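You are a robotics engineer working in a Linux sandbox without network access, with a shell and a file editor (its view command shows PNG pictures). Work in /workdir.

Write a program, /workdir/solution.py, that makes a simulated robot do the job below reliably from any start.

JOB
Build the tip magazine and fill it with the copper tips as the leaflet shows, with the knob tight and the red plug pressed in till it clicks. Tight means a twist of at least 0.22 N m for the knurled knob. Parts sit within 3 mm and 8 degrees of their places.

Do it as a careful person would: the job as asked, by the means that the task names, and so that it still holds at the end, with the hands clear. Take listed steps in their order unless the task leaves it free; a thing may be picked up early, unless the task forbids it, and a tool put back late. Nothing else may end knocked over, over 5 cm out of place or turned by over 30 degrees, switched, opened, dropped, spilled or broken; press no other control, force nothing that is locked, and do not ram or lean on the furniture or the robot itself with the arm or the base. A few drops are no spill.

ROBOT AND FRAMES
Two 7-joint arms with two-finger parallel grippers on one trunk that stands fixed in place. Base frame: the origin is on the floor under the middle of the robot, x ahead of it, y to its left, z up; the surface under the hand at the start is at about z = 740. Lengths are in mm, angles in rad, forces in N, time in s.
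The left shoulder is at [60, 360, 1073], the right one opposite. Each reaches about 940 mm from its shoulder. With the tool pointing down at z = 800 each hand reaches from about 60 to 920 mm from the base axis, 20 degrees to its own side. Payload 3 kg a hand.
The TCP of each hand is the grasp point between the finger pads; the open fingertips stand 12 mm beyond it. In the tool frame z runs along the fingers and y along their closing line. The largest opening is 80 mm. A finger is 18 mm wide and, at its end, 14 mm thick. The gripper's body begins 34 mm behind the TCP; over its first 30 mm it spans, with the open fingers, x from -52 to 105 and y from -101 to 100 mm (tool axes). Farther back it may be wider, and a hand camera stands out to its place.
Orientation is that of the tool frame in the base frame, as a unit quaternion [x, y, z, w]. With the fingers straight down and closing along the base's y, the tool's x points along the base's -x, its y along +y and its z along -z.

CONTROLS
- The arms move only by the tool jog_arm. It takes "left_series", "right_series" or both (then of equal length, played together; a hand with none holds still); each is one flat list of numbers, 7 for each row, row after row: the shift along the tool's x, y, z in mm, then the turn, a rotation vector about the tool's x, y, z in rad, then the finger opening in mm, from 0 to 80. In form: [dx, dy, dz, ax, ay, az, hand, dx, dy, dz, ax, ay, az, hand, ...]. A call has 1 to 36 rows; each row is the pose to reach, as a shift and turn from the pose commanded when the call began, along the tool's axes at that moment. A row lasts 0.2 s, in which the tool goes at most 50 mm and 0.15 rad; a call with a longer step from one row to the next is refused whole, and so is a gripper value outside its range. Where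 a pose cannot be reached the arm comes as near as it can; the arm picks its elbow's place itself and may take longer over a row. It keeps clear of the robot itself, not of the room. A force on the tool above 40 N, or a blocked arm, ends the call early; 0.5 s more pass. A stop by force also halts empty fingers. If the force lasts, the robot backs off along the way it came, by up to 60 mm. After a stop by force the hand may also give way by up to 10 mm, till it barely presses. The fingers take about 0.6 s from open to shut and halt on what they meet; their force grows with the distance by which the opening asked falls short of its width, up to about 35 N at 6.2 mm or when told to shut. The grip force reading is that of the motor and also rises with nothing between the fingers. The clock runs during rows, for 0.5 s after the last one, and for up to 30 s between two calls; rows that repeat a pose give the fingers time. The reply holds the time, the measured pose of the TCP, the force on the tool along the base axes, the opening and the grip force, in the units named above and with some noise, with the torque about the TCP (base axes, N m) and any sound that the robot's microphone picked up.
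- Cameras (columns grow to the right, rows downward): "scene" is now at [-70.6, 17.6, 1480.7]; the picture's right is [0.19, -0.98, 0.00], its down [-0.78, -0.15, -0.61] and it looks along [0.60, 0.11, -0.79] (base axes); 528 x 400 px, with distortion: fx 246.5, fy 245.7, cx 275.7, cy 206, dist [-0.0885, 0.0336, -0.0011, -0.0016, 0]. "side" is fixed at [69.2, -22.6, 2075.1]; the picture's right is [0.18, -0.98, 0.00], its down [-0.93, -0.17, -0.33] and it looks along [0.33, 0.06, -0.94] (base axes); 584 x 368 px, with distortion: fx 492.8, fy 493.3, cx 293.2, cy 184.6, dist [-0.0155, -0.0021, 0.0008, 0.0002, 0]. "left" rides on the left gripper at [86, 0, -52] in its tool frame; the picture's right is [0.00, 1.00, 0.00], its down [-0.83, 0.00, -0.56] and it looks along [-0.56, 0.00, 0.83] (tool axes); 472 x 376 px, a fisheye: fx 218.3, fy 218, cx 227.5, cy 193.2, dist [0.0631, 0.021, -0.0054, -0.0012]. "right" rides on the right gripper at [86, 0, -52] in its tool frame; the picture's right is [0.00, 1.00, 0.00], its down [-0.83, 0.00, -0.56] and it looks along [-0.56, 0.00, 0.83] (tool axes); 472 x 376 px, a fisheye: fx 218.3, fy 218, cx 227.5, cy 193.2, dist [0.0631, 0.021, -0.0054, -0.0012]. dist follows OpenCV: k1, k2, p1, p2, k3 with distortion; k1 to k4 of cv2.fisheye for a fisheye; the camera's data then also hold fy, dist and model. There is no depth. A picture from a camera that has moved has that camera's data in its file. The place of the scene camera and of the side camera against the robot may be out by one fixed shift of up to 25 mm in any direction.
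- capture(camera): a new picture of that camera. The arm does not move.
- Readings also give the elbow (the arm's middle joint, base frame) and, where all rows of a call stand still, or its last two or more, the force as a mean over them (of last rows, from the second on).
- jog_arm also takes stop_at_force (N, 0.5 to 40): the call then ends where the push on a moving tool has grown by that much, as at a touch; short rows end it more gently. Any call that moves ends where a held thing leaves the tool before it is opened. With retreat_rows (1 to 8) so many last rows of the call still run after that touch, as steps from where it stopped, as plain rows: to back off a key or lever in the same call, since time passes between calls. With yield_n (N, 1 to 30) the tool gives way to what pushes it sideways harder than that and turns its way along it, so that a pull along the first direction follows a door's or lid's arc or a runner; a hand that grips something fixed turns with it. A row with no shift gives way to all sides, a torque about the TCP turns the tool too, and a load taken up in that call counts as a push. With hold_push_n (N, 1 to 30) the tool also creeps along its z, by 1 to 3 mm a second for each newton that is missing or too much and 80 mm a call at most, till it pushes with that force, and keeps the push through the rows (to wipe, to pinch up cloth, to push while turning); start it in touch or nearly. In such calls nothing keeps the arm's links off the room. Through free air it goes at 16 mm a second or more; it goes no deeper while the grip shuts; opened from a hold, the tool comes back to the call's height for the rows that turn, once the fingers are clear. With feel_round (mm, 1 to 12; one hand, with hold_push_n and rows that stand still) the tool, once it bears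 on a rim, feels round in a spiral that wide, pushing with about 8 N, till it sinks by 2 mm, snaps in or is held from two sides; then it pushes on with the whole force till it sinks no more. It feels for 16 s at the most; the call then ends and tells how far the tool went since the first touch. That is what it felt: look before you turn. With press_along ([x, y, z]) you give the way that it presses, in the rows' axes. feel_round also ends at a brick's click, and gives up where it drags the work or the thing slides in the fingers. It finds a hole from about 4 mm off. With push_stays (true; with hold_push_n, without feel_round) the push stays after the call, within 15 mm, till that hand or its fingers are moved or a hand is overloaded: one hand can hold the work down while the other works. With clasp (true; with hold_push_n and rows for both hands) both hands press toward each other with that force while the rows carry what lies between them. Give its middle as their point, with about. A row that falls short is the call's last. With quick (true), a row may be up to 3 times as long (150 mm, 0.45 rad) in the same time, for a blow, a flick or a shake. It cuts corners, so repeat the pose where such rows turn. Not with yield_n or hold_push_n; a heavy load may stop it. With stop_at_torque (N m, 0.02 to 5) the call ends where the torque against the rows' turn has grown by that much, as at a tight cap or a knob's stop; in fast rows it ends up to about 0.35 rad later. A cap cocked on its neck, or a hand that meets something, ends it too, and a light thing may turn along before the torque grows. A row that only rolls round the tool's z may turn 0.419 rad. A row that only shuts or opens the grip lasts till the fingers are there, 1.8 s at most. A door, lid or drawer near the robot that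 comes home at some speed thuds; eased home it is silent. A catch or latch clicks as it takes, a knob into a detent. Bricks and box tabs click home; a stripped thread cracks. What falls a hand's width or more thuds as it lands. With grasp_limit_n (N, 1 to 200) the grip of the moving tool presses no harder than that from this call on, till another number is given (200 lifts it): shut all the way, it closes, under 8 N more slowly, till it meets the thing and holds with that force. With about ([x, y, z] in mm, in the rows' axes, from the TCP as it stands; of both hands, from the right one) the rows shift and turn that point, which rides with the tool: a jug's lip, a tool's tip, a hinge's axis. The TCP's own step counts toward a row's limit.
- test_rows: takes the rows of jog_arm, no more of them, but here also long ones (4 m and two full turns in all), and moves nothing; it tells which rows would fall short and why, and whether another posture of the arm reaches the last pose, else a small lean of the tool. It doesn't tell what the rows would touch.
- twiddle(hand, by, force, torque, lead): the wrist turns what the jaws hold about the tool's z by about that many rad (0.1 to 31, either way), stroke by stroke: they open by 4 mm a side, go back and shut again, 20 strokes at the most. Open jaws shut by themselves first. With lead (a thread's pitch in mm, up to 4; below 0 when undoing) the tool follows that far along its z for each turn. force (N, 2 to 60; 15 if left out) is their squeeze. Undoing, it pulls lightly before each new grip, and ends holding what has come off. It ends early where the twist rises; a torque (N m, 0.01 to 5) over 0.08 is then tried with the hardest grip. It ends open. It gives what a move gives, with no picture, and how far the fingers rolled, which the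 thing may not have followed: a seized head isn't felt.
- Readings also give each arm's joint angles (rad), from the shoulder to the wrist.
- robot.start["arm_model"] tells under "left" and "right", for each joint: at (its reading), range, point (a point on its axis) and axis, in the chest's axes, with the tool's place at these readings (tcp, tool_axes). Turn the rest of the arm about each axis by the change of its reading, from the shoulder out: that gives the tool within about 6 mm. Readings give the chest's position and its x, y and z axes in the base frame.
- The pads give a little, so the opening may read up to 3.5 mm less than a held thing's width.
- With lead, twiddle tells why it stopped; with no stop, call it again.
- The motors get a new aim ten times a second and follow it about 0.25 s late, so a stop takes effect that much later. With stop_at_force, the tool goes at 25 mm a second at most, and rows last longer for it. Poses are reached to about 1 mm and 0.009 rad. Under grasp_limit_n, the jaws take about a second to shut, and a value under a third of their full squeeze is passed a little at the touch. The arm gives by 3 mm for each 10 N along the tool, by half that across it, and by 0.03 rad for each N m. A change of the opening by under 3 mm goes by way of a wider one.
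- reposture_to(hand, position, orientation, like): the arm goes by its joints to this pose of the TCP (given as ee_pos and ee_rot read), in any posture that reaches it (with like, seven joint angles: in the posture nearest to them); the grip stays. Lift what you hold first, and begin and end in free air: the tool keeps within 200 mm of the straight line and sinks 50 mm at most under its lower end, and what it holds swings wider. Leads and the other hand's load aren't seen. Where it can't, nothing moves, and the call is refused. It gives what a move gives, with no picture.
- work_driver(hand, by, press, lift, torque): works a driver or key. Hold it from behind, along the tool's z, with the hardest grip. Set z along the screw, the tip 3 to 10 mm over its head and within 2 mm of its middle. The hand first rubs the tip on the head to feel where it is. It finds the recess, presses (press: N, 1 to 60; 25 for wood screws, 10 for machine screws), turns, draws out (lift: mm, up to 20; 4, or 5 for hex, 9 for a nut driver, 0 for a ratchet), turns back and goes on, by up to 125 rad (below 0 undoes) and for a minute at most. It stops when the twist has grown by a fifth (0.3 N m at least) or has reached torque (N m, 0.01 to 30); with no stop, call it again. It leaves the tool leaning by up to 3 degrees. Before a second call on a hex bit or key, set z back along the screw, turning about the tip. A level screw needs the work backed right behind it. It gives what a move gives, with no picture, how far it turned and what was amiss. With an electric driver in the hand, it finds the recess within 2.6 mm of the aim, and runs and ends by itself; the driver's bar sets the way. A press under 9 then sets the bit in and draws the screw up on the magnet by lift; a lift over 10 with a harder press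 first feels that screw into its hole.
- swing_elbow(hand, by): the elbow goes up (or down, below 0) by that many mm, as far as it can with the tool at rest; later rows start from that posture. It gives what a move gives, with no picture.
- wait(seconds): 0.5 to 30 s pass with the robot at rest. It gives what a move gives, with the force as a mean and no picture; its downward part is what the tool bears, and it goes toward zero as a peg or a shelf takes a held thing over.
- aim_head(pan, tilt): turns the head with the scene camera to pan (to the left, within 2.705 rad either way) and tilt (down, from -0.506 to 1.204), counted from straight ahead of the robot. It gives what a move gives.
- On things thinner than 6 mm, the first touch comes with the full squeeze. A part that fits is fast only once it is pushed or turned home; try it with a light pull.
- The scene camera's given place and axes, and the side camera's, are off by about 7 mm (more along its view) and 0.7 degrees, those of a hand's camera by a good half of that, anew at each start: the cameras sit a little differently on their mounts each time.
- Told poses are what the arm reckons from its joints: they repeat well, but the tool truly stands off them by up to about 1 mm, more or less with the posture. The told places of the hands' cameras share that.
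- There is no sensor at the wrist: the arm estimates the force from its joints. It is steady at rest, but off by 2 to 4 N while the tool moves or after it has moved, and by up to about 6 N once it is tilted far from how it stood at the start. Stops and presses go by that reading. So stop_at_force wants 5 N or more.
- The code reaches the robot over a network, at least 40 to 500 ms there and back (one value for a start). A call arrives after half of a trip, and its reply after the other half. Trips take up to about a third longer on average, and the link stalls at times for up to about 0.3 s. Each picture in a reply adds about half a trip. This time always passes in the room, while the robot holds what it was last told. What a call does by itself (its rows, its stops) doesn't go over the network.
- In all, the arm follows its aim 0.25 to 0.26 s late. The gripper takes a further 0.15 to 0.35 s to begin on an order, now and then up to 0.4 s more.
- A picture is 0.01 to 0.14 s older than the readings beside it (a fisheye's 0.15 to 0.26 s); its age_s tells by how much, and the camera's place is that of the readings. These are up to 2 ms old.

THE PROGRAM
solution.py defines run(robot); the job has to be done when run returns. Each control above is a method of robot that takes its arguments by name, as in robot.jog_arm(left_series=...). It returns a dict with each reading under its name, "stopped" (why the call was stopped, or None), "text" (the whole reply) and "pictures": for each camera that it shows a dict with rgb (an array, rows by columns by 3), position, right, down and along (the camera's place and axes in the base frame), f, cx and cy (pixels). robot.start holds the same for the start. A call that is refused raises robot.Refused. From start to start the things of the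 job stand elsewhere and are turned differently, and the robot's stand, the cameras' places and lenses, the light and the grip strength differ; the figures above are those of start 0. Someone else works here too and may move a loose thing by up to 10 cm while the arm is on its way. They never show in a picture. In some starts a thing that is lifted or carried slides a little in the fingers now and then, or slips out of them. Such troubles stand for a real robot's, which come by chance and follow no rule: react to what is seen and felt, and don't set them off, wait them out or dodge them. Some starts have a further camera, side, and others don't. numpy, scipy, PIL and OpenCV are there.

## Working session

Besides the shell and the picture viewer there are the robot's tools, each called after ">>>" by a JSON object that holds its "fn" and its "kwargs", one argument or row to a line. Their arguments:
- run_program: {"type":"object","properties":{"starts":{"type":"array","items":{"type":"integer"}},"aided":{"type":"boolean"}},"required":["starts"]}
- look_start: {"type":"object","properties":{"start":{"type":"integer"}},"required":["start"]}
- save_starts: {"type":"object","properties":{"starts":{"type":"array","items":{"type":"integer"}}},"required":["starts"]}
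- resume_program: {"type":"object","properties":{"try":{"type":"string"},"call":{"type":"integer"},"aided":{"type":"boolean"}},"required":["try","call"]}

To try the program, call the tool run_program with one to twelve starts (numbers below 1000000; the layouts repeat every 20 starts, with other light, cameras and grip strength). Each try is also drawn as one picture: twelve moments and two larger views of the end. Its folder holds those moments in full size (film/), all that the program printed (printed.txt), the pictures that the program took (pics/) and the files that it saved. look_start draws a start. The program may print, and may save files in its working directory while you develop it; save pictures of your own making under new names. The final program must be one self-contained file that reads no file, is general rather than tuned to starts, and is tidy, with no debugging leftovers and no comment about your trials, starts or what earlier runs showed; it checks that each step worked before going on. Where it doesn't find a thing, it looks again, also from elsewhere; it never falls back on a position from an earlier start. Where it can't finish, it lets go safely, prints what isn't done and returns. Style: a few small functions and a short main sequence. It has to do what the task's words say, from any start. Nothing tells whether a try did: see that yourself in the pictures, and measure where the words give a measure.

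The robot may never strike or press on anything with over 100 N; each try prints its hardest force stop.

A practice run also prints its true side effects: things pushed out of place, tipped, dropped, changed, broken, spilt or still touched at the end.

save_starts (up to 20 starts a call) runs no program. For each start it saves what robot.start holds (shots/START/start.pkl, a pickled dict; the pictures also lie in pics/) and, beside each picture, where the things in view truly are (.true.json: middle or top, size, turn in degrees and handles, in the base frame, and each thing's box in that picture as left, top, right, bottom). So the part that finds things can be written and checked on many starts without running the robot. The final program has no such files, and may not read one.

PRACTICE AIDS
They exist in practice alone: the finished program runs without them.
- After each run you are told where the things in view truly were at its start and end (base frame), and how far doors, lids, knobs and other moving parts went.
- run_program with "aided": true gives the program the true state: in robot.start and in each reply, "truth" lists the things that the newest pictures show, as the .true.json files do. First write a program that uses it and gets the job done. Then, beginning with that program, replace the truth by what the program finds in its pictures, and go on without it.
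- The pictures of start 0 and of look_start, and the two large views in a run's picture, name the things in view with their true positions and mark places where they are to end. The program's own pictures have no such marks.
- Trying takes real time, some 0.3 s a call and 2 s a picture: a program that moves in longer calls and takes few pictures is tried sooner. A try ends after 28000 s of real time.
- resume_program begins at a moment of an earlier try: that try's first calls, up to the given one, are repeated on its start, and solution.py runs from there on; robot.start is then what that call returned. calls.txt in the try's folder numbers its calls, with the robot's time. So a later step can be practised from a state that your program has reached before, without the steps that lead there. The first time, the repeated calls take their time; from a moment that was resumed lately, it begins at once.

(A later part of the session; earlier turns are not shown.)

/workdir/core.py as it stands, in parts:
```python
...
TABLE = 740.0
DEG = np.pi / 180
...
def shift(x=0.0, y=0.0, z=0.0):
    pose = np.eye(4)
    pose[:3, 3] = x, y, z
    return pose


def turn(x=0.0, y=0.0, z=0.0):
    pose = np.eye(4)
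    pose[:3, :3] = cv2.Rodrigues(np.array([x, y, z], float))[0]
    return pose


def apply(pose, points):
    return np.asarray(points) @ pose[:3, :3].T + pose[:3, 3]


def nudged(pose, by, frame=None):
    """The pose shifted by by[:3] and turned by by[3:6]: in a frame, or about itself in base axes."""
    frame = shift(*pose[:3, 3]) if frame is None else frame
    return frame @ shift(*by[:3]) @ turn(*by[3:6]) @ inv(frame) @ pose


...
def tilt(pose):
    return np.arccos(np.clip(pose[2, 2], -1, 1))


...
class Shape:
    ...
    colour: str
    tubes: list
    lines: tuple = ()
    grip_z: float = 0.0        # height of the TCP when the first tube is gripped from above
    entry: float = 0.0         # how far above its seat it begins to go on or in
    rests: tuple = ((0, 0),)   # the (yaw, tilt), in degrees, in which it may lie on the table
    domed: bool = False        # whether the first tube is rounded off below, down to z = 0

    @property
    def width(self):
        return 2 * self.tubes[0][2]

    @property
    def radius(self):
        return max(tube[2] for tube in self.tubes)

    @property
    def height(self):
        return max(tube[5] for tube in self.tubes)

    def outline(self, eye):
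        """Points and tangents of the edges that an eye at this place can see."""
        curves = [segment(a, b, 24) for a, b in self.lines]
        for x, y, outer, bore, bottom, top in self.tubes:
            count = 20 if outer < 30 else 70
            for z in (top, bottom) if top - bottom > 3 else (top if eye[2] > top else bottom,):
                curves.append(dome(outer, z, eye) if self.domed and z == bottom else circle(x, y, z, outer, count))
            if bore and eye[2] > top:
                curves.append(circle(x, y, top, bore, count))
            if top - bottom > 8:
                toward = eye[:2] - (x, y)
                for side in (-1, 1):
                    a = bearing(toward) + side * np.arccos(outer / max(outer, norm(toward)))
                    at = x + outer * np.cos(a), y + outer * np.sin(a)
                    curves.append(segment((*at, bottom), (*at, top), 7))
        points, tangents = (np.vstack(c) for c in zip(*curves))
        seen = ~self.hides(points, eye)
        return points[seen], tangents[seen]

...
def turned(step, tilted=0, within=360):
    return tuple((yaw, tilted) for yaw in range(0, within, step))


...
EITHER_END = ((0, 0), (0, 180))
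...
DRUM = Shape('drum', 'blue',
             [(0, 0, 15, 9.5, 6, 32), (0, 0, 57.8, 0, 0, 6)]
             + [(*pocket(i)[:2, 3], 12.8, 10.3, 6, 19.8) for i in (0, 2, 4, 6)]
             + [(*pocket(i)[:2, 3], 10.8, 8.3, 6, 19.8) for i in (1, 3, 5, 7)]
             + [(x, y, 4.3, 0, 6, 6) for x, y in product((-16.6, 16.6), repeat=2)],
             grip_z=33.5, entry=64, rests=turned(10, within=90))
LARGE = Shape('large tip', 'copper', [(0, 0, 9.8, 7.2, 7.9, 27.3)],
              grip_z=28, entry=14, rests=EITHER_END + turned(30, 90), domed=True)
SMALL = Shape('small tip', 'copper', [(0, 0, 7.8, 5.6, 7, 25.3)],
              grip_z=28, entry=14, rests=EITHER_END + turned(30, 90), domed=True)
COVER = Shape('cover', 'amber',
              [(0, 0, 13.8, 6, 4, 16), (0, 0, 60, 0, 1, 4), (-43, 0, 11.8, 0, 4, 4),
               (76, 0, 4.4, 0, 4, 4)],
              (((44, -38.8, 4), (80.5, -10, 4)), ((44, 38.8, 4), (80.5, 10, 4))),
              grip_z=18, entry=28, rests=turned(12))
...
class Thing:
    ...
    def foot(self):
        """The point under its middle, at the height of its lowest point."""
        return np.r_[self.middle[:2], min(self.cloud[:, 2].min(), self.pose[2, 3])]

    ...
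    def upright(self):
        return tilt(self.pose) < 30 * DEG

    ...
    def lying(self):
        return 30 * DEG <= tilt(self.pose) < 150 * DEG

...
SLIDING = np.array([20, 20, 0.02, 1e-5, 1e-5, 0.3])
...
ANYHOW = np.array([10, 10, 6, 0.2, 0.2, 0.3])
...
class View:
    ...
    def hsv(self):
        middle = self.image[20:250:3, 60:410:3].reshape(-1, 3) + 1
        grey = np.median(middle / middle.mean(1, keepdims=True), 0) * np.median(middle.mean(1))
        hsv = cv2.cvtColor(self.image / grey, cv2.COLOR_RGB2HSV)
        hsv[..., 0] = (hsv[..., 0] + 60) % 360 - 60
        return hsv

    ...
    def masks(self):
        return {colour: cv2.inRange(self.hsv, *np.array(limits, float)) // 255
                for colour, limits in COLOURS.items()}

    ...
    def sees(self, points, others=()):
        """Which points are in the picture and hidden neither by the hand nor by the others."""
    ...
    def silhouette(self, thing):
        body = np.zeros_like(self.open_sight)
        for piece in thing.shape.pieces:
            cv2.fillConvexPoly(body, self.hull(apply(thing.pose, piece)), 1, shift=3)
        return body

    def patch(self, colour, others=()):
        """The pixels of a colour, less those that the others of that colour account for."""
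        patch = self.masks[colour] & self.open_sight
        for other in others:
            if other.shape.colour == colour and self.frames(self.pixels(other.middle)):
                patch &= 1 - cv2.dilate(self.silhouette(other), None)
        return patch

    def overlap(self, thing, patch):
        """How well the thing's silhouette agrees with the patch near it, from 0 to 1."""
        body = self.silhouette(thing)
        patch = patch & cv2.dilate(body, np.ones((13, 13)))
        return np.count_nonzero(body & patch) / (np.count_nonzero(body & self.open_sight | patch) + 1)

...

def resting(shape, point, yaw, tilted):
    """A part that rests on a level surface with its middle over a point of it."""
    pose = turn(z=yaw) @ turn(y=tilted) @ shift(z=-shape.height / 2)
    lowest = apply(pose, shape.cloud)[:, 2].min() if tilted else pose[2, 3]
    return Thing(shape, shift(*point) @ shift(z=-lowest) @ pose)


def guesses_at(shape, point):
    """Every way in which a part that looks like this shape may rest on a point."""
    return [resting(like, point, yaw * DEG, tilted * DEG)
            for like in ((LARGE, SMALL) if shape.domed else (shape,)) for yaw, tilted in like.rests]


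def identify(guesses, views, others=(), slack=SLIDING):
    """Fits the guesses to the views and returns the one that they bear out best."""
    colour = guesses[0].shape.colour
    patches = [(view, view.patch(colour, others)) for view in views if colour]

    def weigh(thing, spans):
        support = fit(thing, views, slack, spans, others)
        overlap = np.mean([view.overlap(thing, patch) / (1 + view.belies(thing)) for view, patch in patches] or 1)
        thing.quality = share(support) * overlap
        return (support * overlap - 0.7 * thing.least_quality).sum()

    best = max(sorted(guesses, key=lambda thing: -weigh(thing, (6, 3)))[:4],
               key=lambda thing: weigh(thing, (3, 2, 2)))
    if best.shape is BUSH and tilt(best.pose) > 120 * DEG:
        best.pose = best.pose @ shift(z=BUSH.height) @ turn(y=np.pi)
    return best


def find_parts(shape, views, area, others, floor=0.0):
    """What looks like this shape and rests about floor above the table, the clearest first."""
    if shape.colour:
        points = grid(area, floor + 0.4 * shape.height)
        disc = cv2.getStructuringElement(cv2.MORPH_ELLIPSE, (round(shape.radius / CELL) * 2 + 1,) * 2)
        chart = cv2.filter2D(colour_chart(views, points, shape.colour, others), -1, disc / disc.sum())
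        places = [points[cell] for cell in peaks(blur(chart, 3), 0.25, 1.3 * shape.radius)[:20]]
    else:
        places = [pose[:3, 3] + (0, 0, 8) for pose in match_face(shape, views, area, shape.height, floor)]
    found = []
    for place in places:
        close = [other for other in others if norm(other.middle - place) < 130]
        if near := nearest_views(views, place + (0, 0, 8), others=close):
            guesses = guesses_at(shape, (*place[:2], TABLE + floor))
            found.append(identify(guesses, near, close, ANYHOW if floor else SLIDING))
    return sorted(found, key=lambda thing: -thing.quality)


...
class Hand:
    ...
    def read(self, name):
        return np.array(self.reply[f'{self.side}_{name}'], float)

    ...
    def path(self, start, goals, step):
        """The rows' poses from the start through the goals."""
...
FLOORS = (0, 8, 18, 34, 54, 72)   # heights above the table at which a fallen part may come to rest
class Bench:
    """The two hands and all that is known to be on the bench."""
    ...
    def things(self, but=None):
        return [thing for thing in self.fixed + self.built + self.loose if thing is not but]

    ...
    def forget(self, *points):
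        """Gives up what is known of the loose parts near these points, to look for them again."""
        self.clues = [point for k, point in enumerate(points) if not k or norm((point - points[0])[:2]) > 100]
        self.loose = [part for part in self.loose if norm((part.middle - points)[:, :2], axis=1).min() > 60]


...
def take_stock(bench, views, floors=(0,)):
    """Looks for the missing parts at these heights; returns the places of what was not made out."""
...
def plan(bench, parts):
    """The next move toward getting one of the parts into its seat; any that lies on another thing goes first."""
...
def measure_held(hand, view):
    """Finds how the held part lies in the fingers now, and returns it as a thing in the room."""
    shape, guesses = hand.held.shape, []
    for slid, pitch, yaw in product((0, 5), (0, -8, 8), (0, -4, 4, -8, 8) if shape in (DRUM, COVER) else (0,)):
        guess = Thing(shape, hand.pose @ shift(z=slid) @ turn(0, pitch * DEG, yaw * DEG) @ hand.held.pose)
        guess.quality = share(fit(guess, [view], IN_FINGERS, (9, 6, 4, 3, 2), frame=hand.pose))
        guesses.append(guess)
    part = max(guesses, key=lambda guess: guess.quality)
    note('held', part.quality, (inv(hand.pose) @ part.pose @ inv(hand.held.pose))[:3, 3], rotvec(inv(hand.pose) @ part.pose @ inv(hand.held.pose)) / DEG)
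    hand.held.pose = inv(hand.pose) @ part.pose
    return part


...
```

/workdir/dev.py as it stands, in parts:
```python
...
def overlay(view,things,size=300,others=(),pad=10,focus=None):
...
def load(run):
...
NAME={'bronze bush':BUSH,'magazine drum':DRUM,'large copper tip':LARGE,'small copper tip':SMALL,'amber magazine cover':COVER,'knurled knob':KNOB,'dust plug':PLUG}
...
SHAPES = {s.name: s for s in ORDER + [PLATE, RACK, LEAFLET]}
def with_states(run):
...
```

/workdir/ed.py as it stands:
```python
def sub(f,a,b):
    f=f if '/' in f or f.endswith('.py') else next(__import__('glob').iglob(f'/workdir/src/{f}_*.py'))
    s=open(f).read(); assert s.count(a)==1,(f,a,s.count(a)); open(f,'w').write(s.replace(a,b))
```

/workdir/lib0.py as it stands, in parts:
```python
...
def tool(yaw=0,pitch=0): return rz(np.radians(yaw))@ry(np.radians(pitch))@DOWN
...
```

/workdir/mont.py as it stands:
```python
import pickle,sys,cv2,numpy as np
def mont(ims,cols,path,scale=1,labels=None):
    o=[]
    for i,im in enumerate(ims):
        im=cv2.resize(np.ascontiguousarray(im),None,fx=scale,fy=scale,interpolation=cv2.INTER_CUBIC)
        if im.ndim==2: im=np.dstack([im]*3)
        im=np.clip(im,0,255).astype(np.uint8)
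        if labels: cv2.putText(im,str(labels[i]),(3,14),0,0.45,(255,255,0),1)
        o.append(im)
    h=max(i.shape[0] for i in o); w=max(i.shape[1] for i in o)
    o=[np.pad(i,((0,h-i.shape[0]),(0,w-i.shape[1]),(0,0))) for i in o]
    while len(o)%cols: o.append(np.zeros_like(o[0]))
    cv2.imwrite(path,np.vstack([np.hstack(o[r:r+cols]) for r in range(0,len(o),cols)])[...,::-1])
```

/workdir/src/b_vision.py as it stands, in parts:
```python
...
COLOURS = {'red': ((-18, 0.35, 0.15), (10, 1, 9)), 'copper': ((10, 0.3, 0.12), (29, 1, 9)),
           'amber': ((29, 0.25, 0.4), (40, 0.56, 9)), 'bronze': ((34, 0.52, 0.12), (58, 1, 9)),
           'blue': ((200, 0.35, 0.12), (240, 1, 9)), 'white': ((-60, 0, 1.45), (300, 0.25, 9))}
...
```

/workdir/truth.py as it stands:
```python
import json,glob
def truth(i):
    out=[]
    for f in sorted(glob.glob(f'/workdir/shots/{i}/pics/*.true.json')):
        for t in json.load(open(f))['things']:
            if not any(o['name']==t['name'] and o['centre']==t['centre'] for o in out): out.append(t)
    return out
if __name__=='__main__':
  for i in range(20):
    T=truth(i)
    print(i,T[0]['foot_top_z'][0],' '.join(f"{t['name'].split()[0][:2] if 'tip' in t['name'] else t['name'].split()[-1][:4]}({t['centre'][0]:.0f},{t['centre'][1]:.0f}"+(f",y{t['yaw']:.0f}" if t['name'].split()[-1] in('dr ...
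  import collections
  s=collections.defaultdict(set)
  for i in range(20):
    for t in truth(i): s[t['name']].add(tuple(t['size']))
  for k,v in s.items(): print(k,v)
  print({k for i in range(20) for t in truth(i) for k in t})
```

View /workdir/v/a.png

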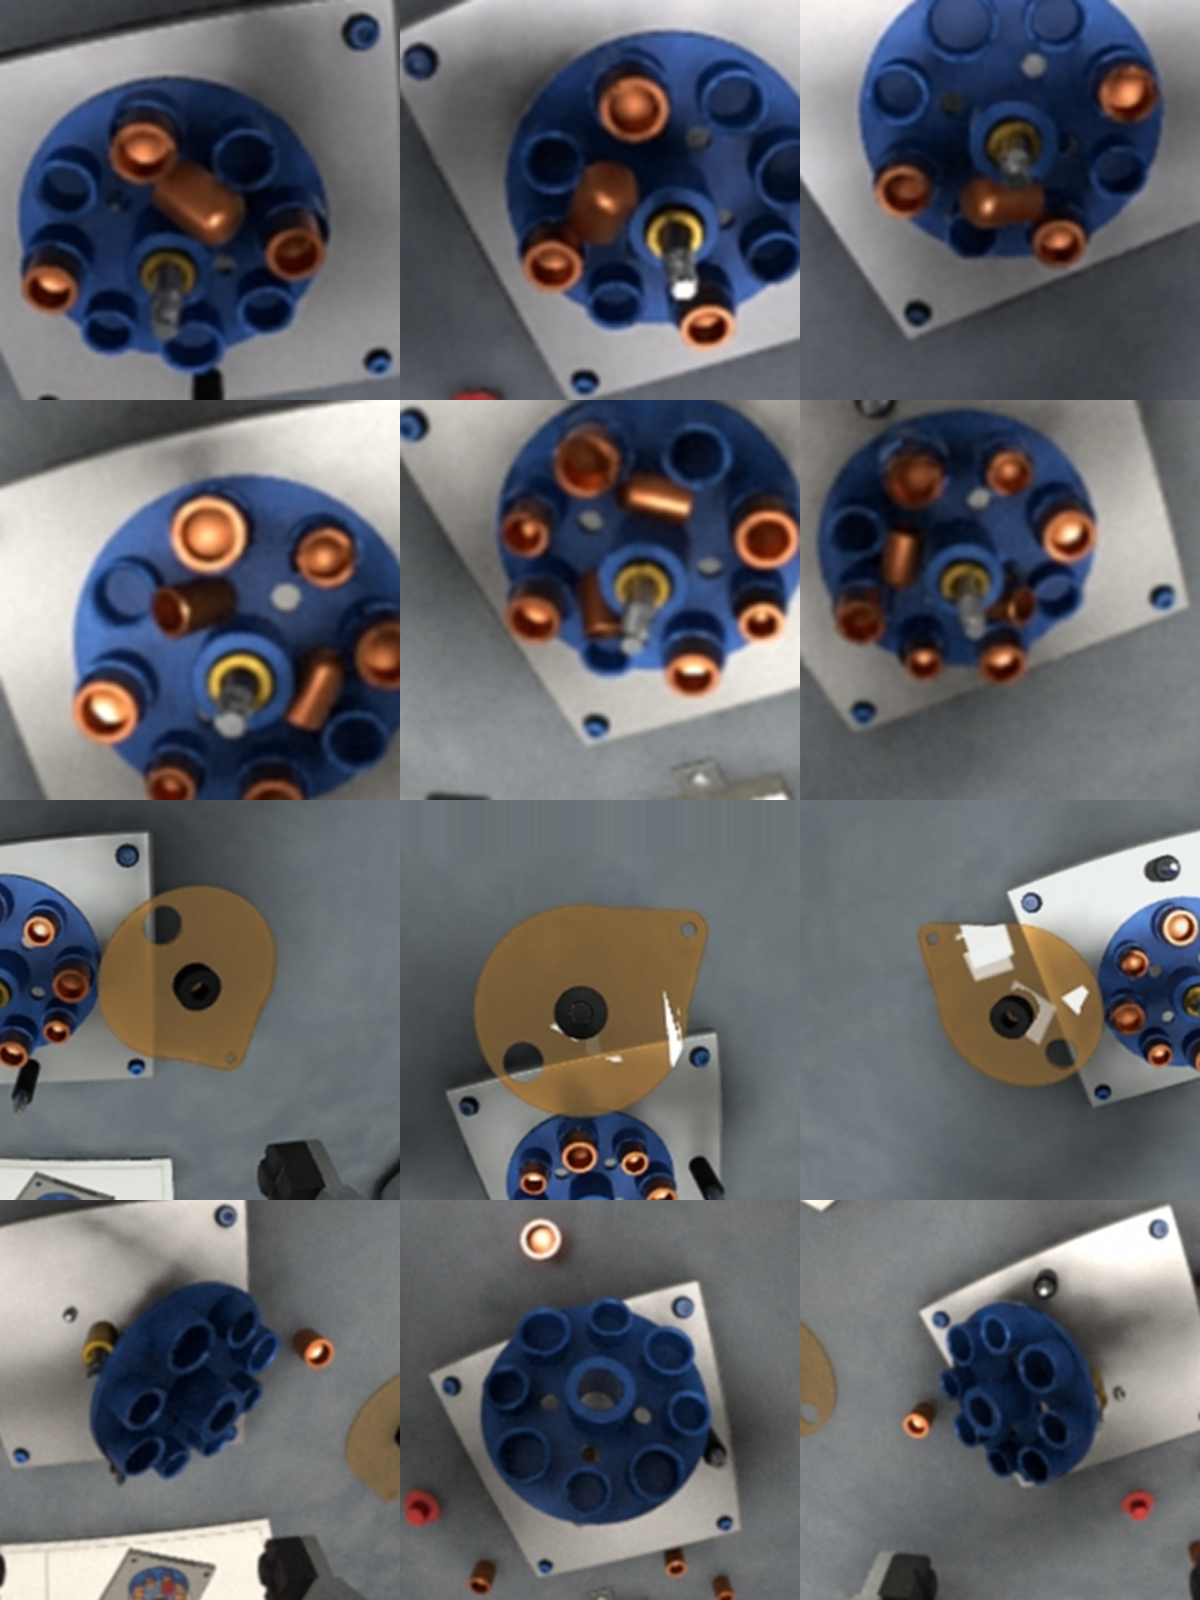

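```bash
cd /workdir && python3 - <<'E'
from ed import sub
sub('c','''def resting(shape, point, yaw, tilted):
    """A part that rests on a level surface with its middle over a point of it."""
    pose = turn(z=yaw) @ turn(y=tilted) @ shift(z=-shape.height / 2)
    lowest = apply(pose, shape.cloud)[:, 2].min() if tilted else pose[2, 3]
    return Thing(shape, shift(*point) @ shift(z=-lowest) @ pose)


def guesses_at(shape, point):
    """Every way in which a part that looks like this shape may rest on a point."""
    return [resting(like, point, yaw * DEG, tilted * DEG)
            for like in ((LARGE, SMALL) if shape.domed else (shape,)) for yaw, tilted in like.rests]
''','''def poised(shape, middle, yaw, tilted):
    return Thing(shape, shift(*middle) @ turn(z=yaw) @ turn(y=tilted) @ shift(z=-shape.height / 2))


def resting(shape, point, yaw, tilted):
    """A part that rests on a level surface with its middle over a point of it."""
    return poised(shape, point - poised(shape, (0, 0, 0), yaw, tilted).foot, yaw, tilted)


def alike(shape):
    return (LARGE, SMALL) if shape.domed else (shape,)


def guesses_at(shape, point):
    """Every way in which a part that looks like this shape may rest on a point."""
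    return [resting(like, point, yaw * DEG, tilted * DEG) for like in alike(shape) for yaw, tilted in like.rests]
''')
sub('c','''def identify(guesses, views, others=(), slack=SLIDING):''','''def identify(guesses, views, others=(), slack=SLIDING, first_spans=(6, 3)):''')
sub('c','''-weigh(thing, (6, 3))''','''-weigh(thing, first_spans)''')
sub('c','''def find_parts(''','''def identify_leaning(shape, middle, views, others):
    """Identifies a part with its middle near a point, which may lean any way on other things."""
    attitudes = product(range(0, 360, 45), (5, 18, 33) if shape.flat else range(0, 181, 45))
    guesses = [poised(like, middle, yaw * DEG, tilted * DEG)
               for yaw, tilted in attitudes for like in alike(shape) if tilted % 180 or not yaw]
    best = identify(guesses, views, others, ANYHOW, (12, 9, 6, 4) if shape.flat else (7, 5, 3))
    spins = [Thing(best.shape, best.pose @ turn(z=yaw * DEG)) for yaw, tilted in shape.rests if not tilted]
    return identify(spins, views, others, ANYHOW, (8, 5, 3) if shape.flat else (3,))


def find_parts(''')
sub('c','''            guesses = guesses_at(shape, (*place[:2], TABLE + floor))
            found.append(identify(guesses, near, close, ANYHOW if floor else SLIDING))
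''','''            found.append(identify_leaning(shape, place, near, close) if floor
                         else identify(guesses_at(shape, (*place[:2], TABLE)), near, close))
''')
sub('a','''    def outline(self, eye):''','''    @property
    def flat(self):
        return self.radius > 1.5 * self.height

    def outline(self, eye):''')
sub('a','''        return tilt(self.pose) < 30 * DEG''','''        return tilt(self.pose) < (60 if self.shape.flat else 30) * DEG''')
sub('a','''        return 30 * DEG <= tilt(self.pose) < 150 * DEG''','''        return not self.upright and tilt(self.pose) < 150 * DEG''')
sub('g','if shape in (DRUM, COVER) else','if shape.flat else')
E
cat >> dev.py <<'E'

def bench_at(run,state,call):
    class R: start=pickle.load(open(glob.glob(f'/workdir/runs/{run}')[-1]+'/log.pkl','rb'))[0]
    if 'arm_model' not in R.start: R.start['arm_model']=pickle.load(open('/workdir/shots/0/start.pkl','rb'))['arm_model']
    b=Bench(R); b.fixed,b.built,b.loose=state(call); return b
E
cat > t_el.py <<'E'
from dev import *
for run in [os.path.basename(d) for a in sys.argv[1:] for d in sorted(glob.glob(f'runs/{a}*'))]:
    V,log,state,N=with_states(run); armed=None
    for w in N:
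        if len(w)<2: continue
        if w[1]=='TROUBLE' and 'slipped' in w: armed=int(w[0])
        if armed and w[1] in('stock','found'):
            c=int(w[0]); b=bench_at(run,state,c); views=[v for k,v in V.items() if armed<k<=c]; armed=None
            n=len(b.loose); core.note=lambda *a:None; t0=time.time(); known=b.things(); take_stock(b,views,FLOORS)
            T={tuple(t['centre']):t for v in views for t in v.truth or [] if t['name'] in NAME and min(norm(k.middle-t['centre']) for k in known)>(8 if 'cover' not in t['name'] else 18)}
            print(run,c,b.loose[n:],round(time.time()-t0),'TRUE',[(t['name'][:5],t['centre'],t.get('tilt')) for t in T.values()])
            core.note=lambda *a:print('     ',*a[:3])
            for p in b.loose[n:]:
                t0=time.time()
                if not plan(b,[p]): print('      NO PLAN',round(time.time()-t0))
E
python3 t_el.py 013
```

```text
Traceback (most recent call last):
  File "/workdir/t_el.py", line 10, in <module>
    T={tuple(t['centre']):t for v in views for t in v.truth or [] if t['name'] in NAME and min(norm(k.middle-t['centre']) for k in known)>(8 if 'cover' not in t['name'] else 18)}
                                                                                           ~~~^^^^^^^^^^^^^^^^^^^^^^^^^^^^^^^^^^^^^^^^^^^
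  File "/workdir/t_el.py", line 10, in <genexpr>
    T={tuple(t['centre']):t for v in views for t in v.truth or [] if t['name'] in NAME and min(norm(k.middle-t['centre']) for k in known)>(8 if 'cover' not in t['name'] else 18)}
                                                                                                    ^^^^^^^^
  File "/workdir/core.py", line 240, in middle
    return apply(self.pose, (0, 0, self.shape.height / 2))
                                   ^^^^^^^^^^^^^^^^^
  File "/workdir/core.py", line 126, in height
    return max(tube[5] for tube in self.tubes)
ValueError: max() iterable argument is empty
```

```bash
cd /workdir && sed -i 's/known=b.things()/known=b.built+b.loose/' t_el.py && python3 t_el.py 013
```

```text
013_start12 183 [] 0 TRUE [('amber', [607.0, 190.0, 757.0], 10)]
013_start2 77 [large tip q0.73 [611.1  34.8 780. ] t128 b-126] 10 TRUE [('large', [610.0, 34.0, 778.0], 125)]
      NO PLAN 0
013_start2 127 [] 0 TRUE []
013_start2 183 [] 0 TRUE [('small', [408.0, -90.0, 748.0], 90), ('large', [610.0, 35.0, 778.0], 125)]
013_start3 61 [] 23 TRUE [('magaz', [604.0, 121.0, 800.0], 36)]
013_start5 88 [] 0 TRUE []
013_start5 178 [] 0 TRUE []
013_start5 219 [small tip q0.39 [556.1  11.6 771.5] t41 b-94] 8 TRUE [('small', [556.0, 12.0, 771.0], 40)]
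      NO PLAN 0
013_start5 270 [] 0 TRUE []
013_start6 48 [] 0 TRUE []
013_start6 234 [] 0 TRUE []
```

```bash
cd /workdir && python3 - <<'E'
from ed import sub
sub('t_el.py',"        if w[1]=='TROUBLE'","        if w[1]=='low': at=V[int(w[0])].tool[:3,3]\n        if w[1]=='TROUBLE'")
sub('t_el.py',"b=bench_at(run,state,c);","b=bench_at(run,state,armed); b.forget(at);")
sub('t_el.py',"armed=None\n            n=","armed=None; CASES[run,c]=b.fixed,b.built,list(b.loose),views\n            n=")
sub('t_el.py',"from dev import *\n","from dev import *\nCASES={}\n")
open('t_el.py','a').write("pickle.dump({k:([[(t.shape.name,t.pose) for t in l] for l in c[:3]],c[3]) for k,c in CASES.items()},open('cases.pkl','wb'))\n")
E
python3 t_el.py 013; cat > t3.py <<'E'
from dev import *
C=pickle.load(open('cases.pkl','rb'))
ims=[]
for k,sh in((('013_start12',183),COVER),(('013_start3',61),DRUM)):
    L,views=C[k]; others=[Thing(SHAPES[n],p) for l in L for n,p in l if n!='leaflet']
    F=[]
    for fl in FLOORS:
        f=find_parts(sh,views,(450,750,0,300),others,fl); print(fl,f,[t.foot[2].round() for t in f]); F+=f
    b=max(F,key=lambda t:t.quality)
    for v in views: ims.append(overlay(v,[b],300))
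    for v in views: ims.append(cv2.resize(np.dstack([v.patch(sh.colour)*255,v.silhouette(b)*100,v.open_sight*80]),None,fx=.63,fy=.63))
mont(ims,6,'v/a.png')
E
python3 t3.py
```

```text
013_start12 183 [] 0 TRUE [('amber', [607.0, 190.0, 757.0], 10)]
013_start2 77 [large tip q0.73 [611.1  34.8 780. ] t128 b-126] 11 TRUE [('large', [610.0, 34.0, 778.0], 125)]
      NO PLAN 0
013_start2 127 [large tip q0.66 [674.8 -65.9 764.6] t89 b116] 15 TRUE [('large', [673.0, -66.0, 764.0], 89)]
      plan shift_move right
013_start2 183 [large tip q0.84 [560.5 -19.1 764.2] t92 b-180] 16 TRUE [('large', [560.0, -18.0, 764.0], 92), ('small', [408.0, -90.0, 748.0], 90)]
      plan flip_move right
013_start3 61 [] 22 TRUE [('magaz', [604.0, 121.0, 800.0], 36)]
013_start5 88 [large tip q0.78 [ 455.8 -197.7  754.4] t179 b55] 11 TRUE [('large', [456.0, -198.0, 753.0], 180)]
      plan flip_move right
013_start5 178 [small tip q0.76 [607.9 -57.8 762.3] t91 b-68] 15 TRUE [('small', [608.0, -58.0, 762.0], 90)]
      plan flip_move right
013_start5 219 [small tip q0.39 [556.1  11.6 771.5] t41 b-94] 8 TRUE [('small', [556.0, 12.0, 771.0], 40)]
      NO PLAN 0
013_start5 270 [small tip q0.46 [590.7  40.5 770.7] t136 b160] 8 TRUE [('small', [589.0, 41.0, 767.0], 90)]
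      NO PLAN 0
013_start6 48 [bronze bush q0.48 [547.8  14.  771.6] t1] 2 TRUE [('bronz', [548.0, 14.0, 772.0], 0)]
      plan seat_move left
013_start6 234 [red plug q0.48 [554.8  44.  804. ] t1] 2 TRUE [('dust ', [555.0, 44.0, 804.0], 0)]
      plan seat_move left
0 [] []
8 [] []
18 [] []
34 [] []
54 [] []
72 [] []Traceback (most recent call last):
  File "/workdir/t3.py", line 9, in <module>
    b=max(F,key=lambda t:t.quality)
ValueError: max() iterable argument is empty
```

View /workdir/v/a.png

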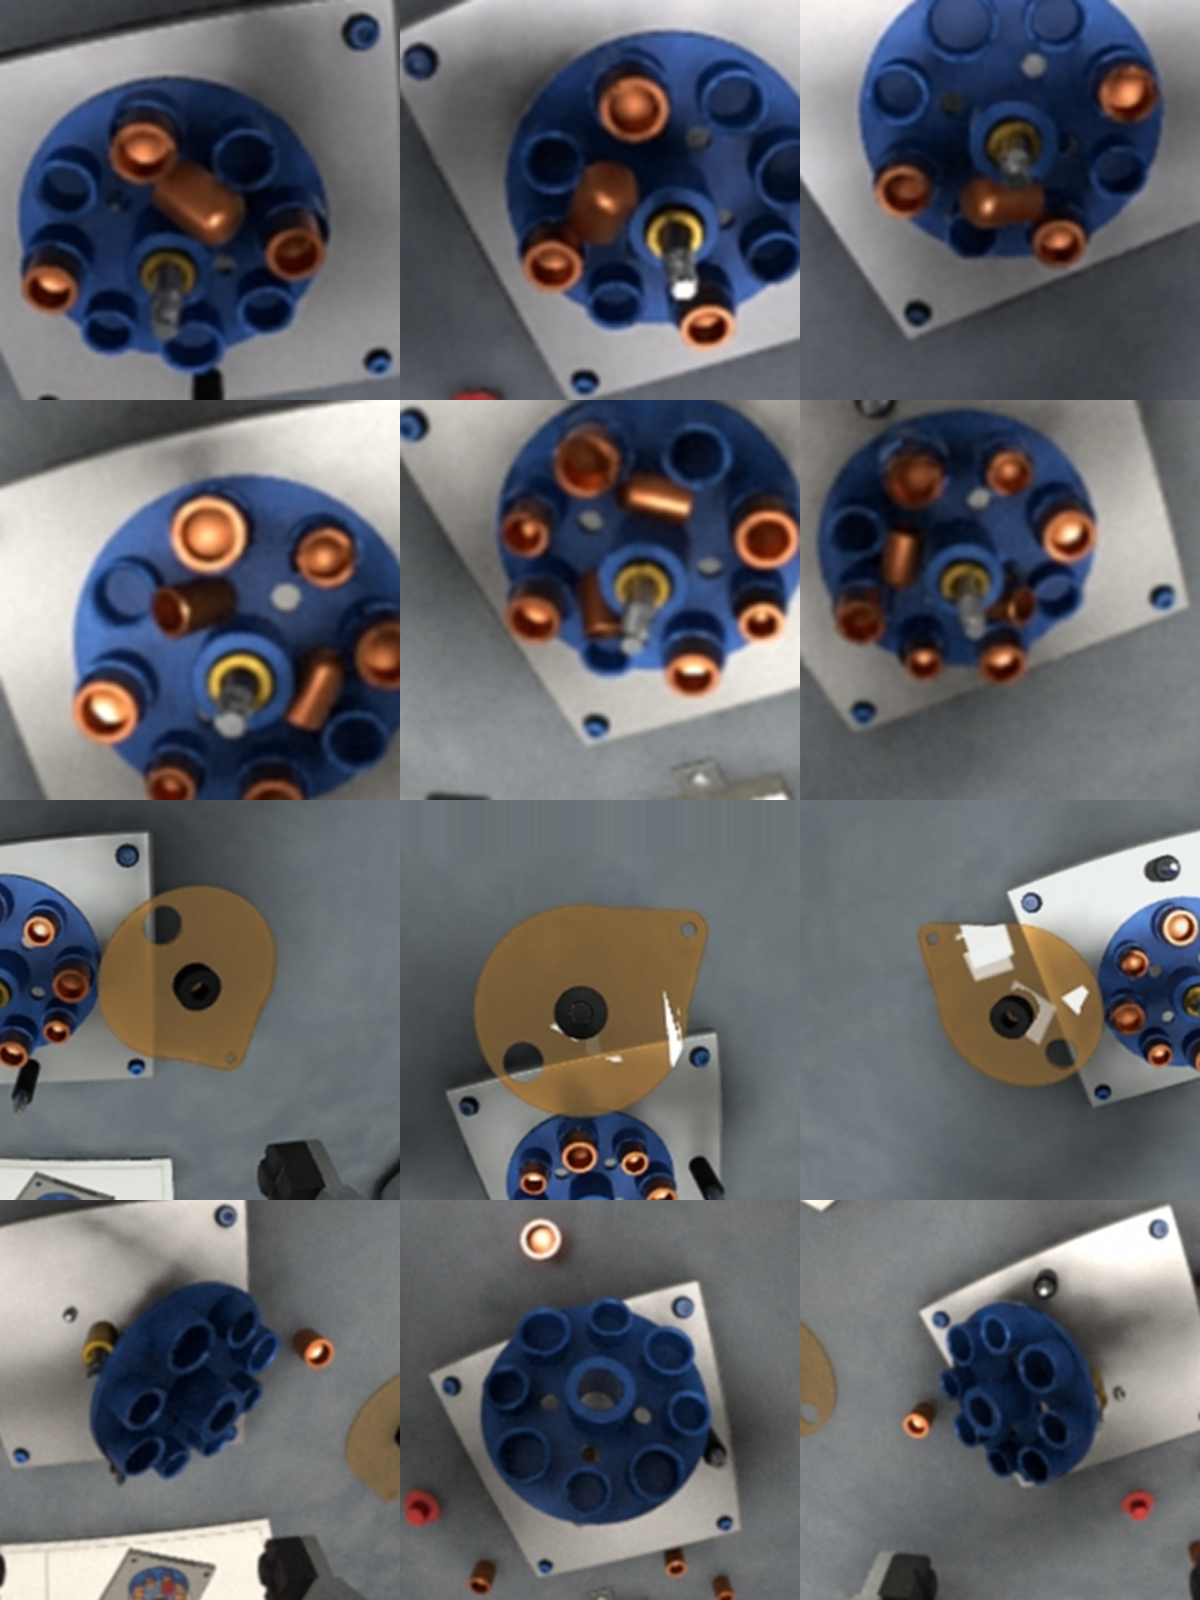

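```bash
cd /workdir && cat > t_col.py <<'E'
from dev import *
C=pickle.load(open('cases.pkl','rb'))
L,views=C['013_start12',183]
t=poised(COVER,(596,184,757),1.57,10*DEG)
for v in views: print(np.percentile(v.hsv[cv2.erode(v.silhouette(t),None,iterations=3)>0],[15,50,85],axis=0).T.ravel())
R={}
for run in [os.path.basename(d) for a in sys.argv[1:] for d in sorted(glob.glob(f'runs/{a}*'))]:
    V,log,state,N=with_states(run); first=min(int(w[0]) for w in N if len(w)>1 and w[1]=='plan')
    for c,v in V.items():
        F,B,L=state(max(c,first))
        for p in L:
            if norm(p.middle-v.eye)<330 and v.sees(p.cloud).mean()>.7 and (c<=first or [str(c),'hover'] in [w[:2] for w in N]):
                m=cv2.erode(v.silhouette(p),None)&v.open_sight
                if m.sum()>30: R.setdefault(p.shape.colour,[]).append((run,c,v.masks[p.shape.colour][m>0].mean(),np.median(v.hsv[m>0],0)))
for k,r in R.items():
    print(k,len(r),'cover',np.percentile([x[2] for x in r],[0,5,50]),'hsv',np.percentile([x[3] for x in r],[1,10,50,90,99],axis=0).T.ravel())
    for x in sorted(r,key=lambda x:x[2])[:3]: print('   ',*x)
E
python3 t_col.py 010 012
```

```text
[30.74 31.17 31.66  0.5   0.58  0.6   0.96  1.14  1.26]
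[30.58 31.18 31.68  0.29  0.57  0.6   1.08  1.26  1.49]
[28.22 31.06 31.7   0.14  0.57  0.6   0.95  1.13  1.6 ]Traceback (most recent call last):
  File "/workdir/t_col.py", line 14, in <module>
    if m.sum()>30: R.setdefault(p.shape.colour,[]).append((run,c,v.masks[p.shape.colour][m>0].mean(),np.median(v.hsv[m>0],0)))
                                                                 ~~~~~~~^^^^^^^^^^^^^^^^
KeyError: None
```

```bash
cd /workdir && sed -i 's/if m.sum()>30:/if m.sum()>30 and p.shape.colour:/' t_col.py && python3 t_col.py 010 012
```

```text
[30.74 31.17 31.66  0.5   0.58  0.6   0.96  1.14  1.26]
[30.58 31.18 31.68  0.29  0.57  0.6   1.08  1.26  1.49]
[28.22 31.06 31.7   0.14  0.57  0.6   0.95  1.13  1.6 ]
amber 35 cover [0.66 0.79 0.89] hsv [33.79 33.94 34.13 34.65 35.28  0.41  0.42  0.43  0.44  0.45  0.93  0.95  1.13  1.42  1.67]
    010_start16 17 0.6625319226559649 [34.42  0.41  1.11]
    010_start1 7 0.7465936739659368 [33.75  0.42  1.09]
    010_start11 202 0.8083272706922603 [33.95  0.43  1.12]
bronze 94 cover [0.21 0.53 0.82] hsv [37.79 39.61 40.69 41.81 42.98  0.42  0.6   0.73  0.77  0.8   0.32  0.39  0.61  0.69  0.94]
    010_start3 17 0.20833333333333334 [42.95  0.37  1.1 ]
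    012_start12 14 0.34151785714285715 [36.24  0.43  0.71]
    012_start2 13 0.3470715835140998 [37.9   0.42  0.92]
copper 531 cover [0.   0.72 0.92] hsv [17.26 18.28 19.4  20.64 26.59  0.34  0.57  0.69  0.74  0.79  0.42  0.55  0.79  1.37  2.03]
    012_start9 78 0.0 [208.83   0.01   1.12]
    010_start3 13 0.2892561983471074 [26.63  0.24  2.12]
    010_start11 22 0.36363636363636365 [31.85  0.27  1.94]
red 93 cover [0.69 0.95 1.  ] hsv [1.47 1.68 2.01 2.35 2.51 0.57 0.6  0.71 0.74 0.79 0.82 1.18 1.7  2.3  3.13]
    012_start5 12 0.685131195335277 [2.05 0.6  1.32]
    012_start6 62 0.7735849056603774 [2.35 0.74 1.74]
    012_start6 116 0.8181818181818182 [2.41 0.7  1.65]
blue 27 cover [0.97 0.98 0.99] hsv [217.94 218.15 218.81 219.23 219.53   0.55   0.66   0.7    0.72   0.72   0.75   0.77   0.84   0.99   1.35]
    010_start11 7 0.9741634241245136 [219.47   0.57   0.98]
    010_start3 13 0.9746192893401016 [218.81   0.68   0.86]
    012_start9 7 0.9826351593268886 [219.     0.55   1.47]
```

```bash
cd /workdir && sed -i "s/'amber': ((29, 0.25, 0.4), (40, 0.56, 9))/'amber': ((28, 0.25, 0.3), (40, 0.68, 9))/" src/b_vision.py && python3 t3.py
```

```text
0 [] []
8 [] []
18 [] []
34 [] []
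54 [] []
72 [] []Traceback (most recent call last):
  File "/workdir/t3.py", line 9, in <module>
    b=max(F,key=lambda t:t.quality)
ValueError: max() iterable argument is empty
```

View /workdir/v/a.png

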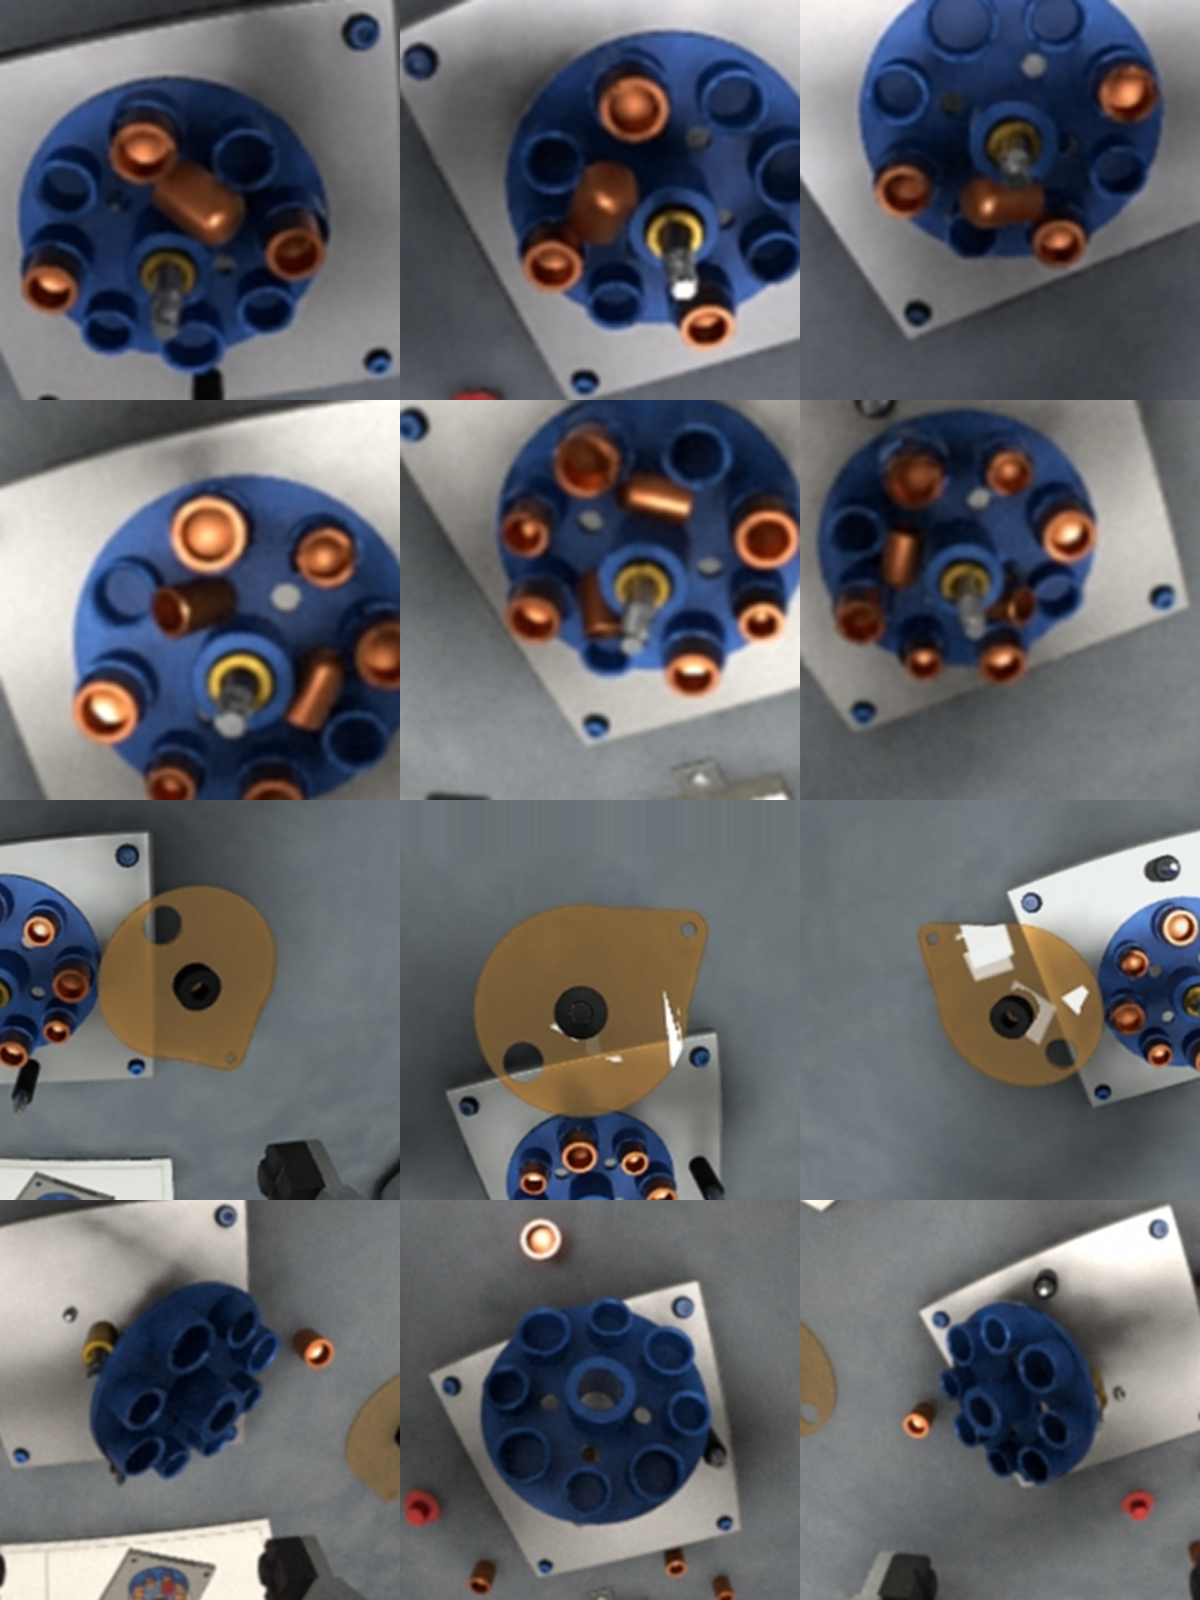

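```bash
cd /workdir && sed -i "s/^ims=\[\]/ims=[]\nfor L,vs in C.values():\n    for v in vs: v.__dict__.pop('masks',None)/" t3.py && python3 t3.py
```

```text
0 [cover q0.34 [594.9 184.8 748. ] t0] [np.float64(740.0)]
8 [cover q0.70 [595.1 185.3 758. ] t9 b92] [np.float64(741.0)]
18 [cover q0.70 [595.1 185.3 758. ] t9 b92] [np.float64(741.0)]
34 [cover q0.70 [595.1 185.3 758. ] t9 b92] [np.float64(741.0)]
54 [cover q0.17 [599.5 179.3 780.3] t22 b-80] [np.float64(748.0)]
72 [cover q0.10 [591.2 181.  815.4] t39 b-86] [np.float64(761.0)]
0 [drum q0.19 [599.5 113.9 756. ] t0] [np.float64(740.0)]
8 [drum q0.22 [597.2 112.3 755.8] t37 b-61] [np.float64(708.0)]
18 [drum q0.21 [596.8 111.  771.2] t36 b-92] [np.float64(724.0)]
34 [drum q0.24 [599.8 111.6 795.5] t19 b59] [np.float64(761.0)]
54 [drum q0.24 [597.2 114.6 802.5] t18 b84] [np.float64(770.0)]
72 [drum q0.19 [599.8 111.8 815. ] t7 b-127] [np.float64(792.0)]
```

```bash
cd /workdir && python3 - <<'E'
s=open('src/c_find.py').read()
a=s.index('def identify_leaning'); b=s.index('def find_parts(')
s=s[:a]+'''def mould(thing, views, others):
    """The pose near the thing's at which its silhouette agrees best with the patches of its colour."""
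    pose, patches = thing.pose, [(view, view.patch(thing.shape.colour, others)) for view in views]
    for size, way in product((12, 12, 12, 8, 8, 5, 5, 3, 2), np.diag([1, 1, 1, 0.02, 0.02, 0.1])):
        pose = max((nudged(pose, sign * size * way) for sign in (0, 1, -1)),
                   key=lambda trial: sum(view.overlap(Thing(thing.shape, trial), patch) for view, patch in patches))
    return pose


def leaning_guesses(shape, middle, views, others):
    """Ways in which a part with its middle near a point may lie on, or lean against, other things."""
    if shape.flat:
        pose = mould(poised(shape, middle, 0, 0), views, others)
        return [Thing(shape, pose @ turn(z=yaw * DEG)) for yaw, _ in shape.rests]
    return [poised(like, middle, yaw * DEG, tilted * DEG) for like in alike(shape)
            for yaw, tilted in EITHER_END + turned(45, 45) + turned(45, 90) + turned(45, 135)]


'''+s[b:]
s=s.replace('''            found.append(identify_leaning(shape, place, near, close) if floor
                         else identify(guesses_at(shape, (*place[:2], TABLE)), near, close))
''','''            guesses = leaning_guesses(shape, place, near, close) if floor else guesses_at(shape, (*place[:2], TABLE))
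            found.append(identify(guesses, near, close, ANYHOW if floor else SLIDING))
''').replace(', first_spans=(6, 3)','').replace('first_spans','(7, 5, 3)')
open('src/c_find.py','w').write(s)
E
python3 t3.py
```

```text
0 [cover q0.34 [594.8 184.7 748. ] t0] [np.float64(740.0)]
8 [cover q0.70 [595.1 185.3 758. ] t9 b92] [np.float64(741.0)]
18 [cover q0.70 [595.1 185.3 758. ] t9 b92] [np.float64(741.0)]
34 [cover q0.70 [595.1 185.3 758. ] t9 b92] [np.float64(741.0)]
54 [cover q0.70 [595.1 185.3 758. ] t9 b92] [np.float64(741.0)]
72 [cover q0.70 [595.1 185.3 758. ] t9 b92] [np.float64(741.0)]
0 [drum q0.19 [599.4 114.  756. ] t0] [np.float64(740.0)]
8 [drum q0.63 [602.6 121.5 800.6] t36 b64] [np.float64(753.0)]
18 [drum q0.63 [602.6 121.5 800.6] t36 b64] [np.float64(753.0)]
34 [drum q0.63 [602.6 121.5 800.5] t36 b64] [np.float64(753.0)]
54 [drum q0.63 [602.6 121.5 800.6] t36 b64] [np.float64(753.0)]
72 [drum q0.63 [602.6 121.5 800.6] t36 b64] [np.float64(753.0)]
```

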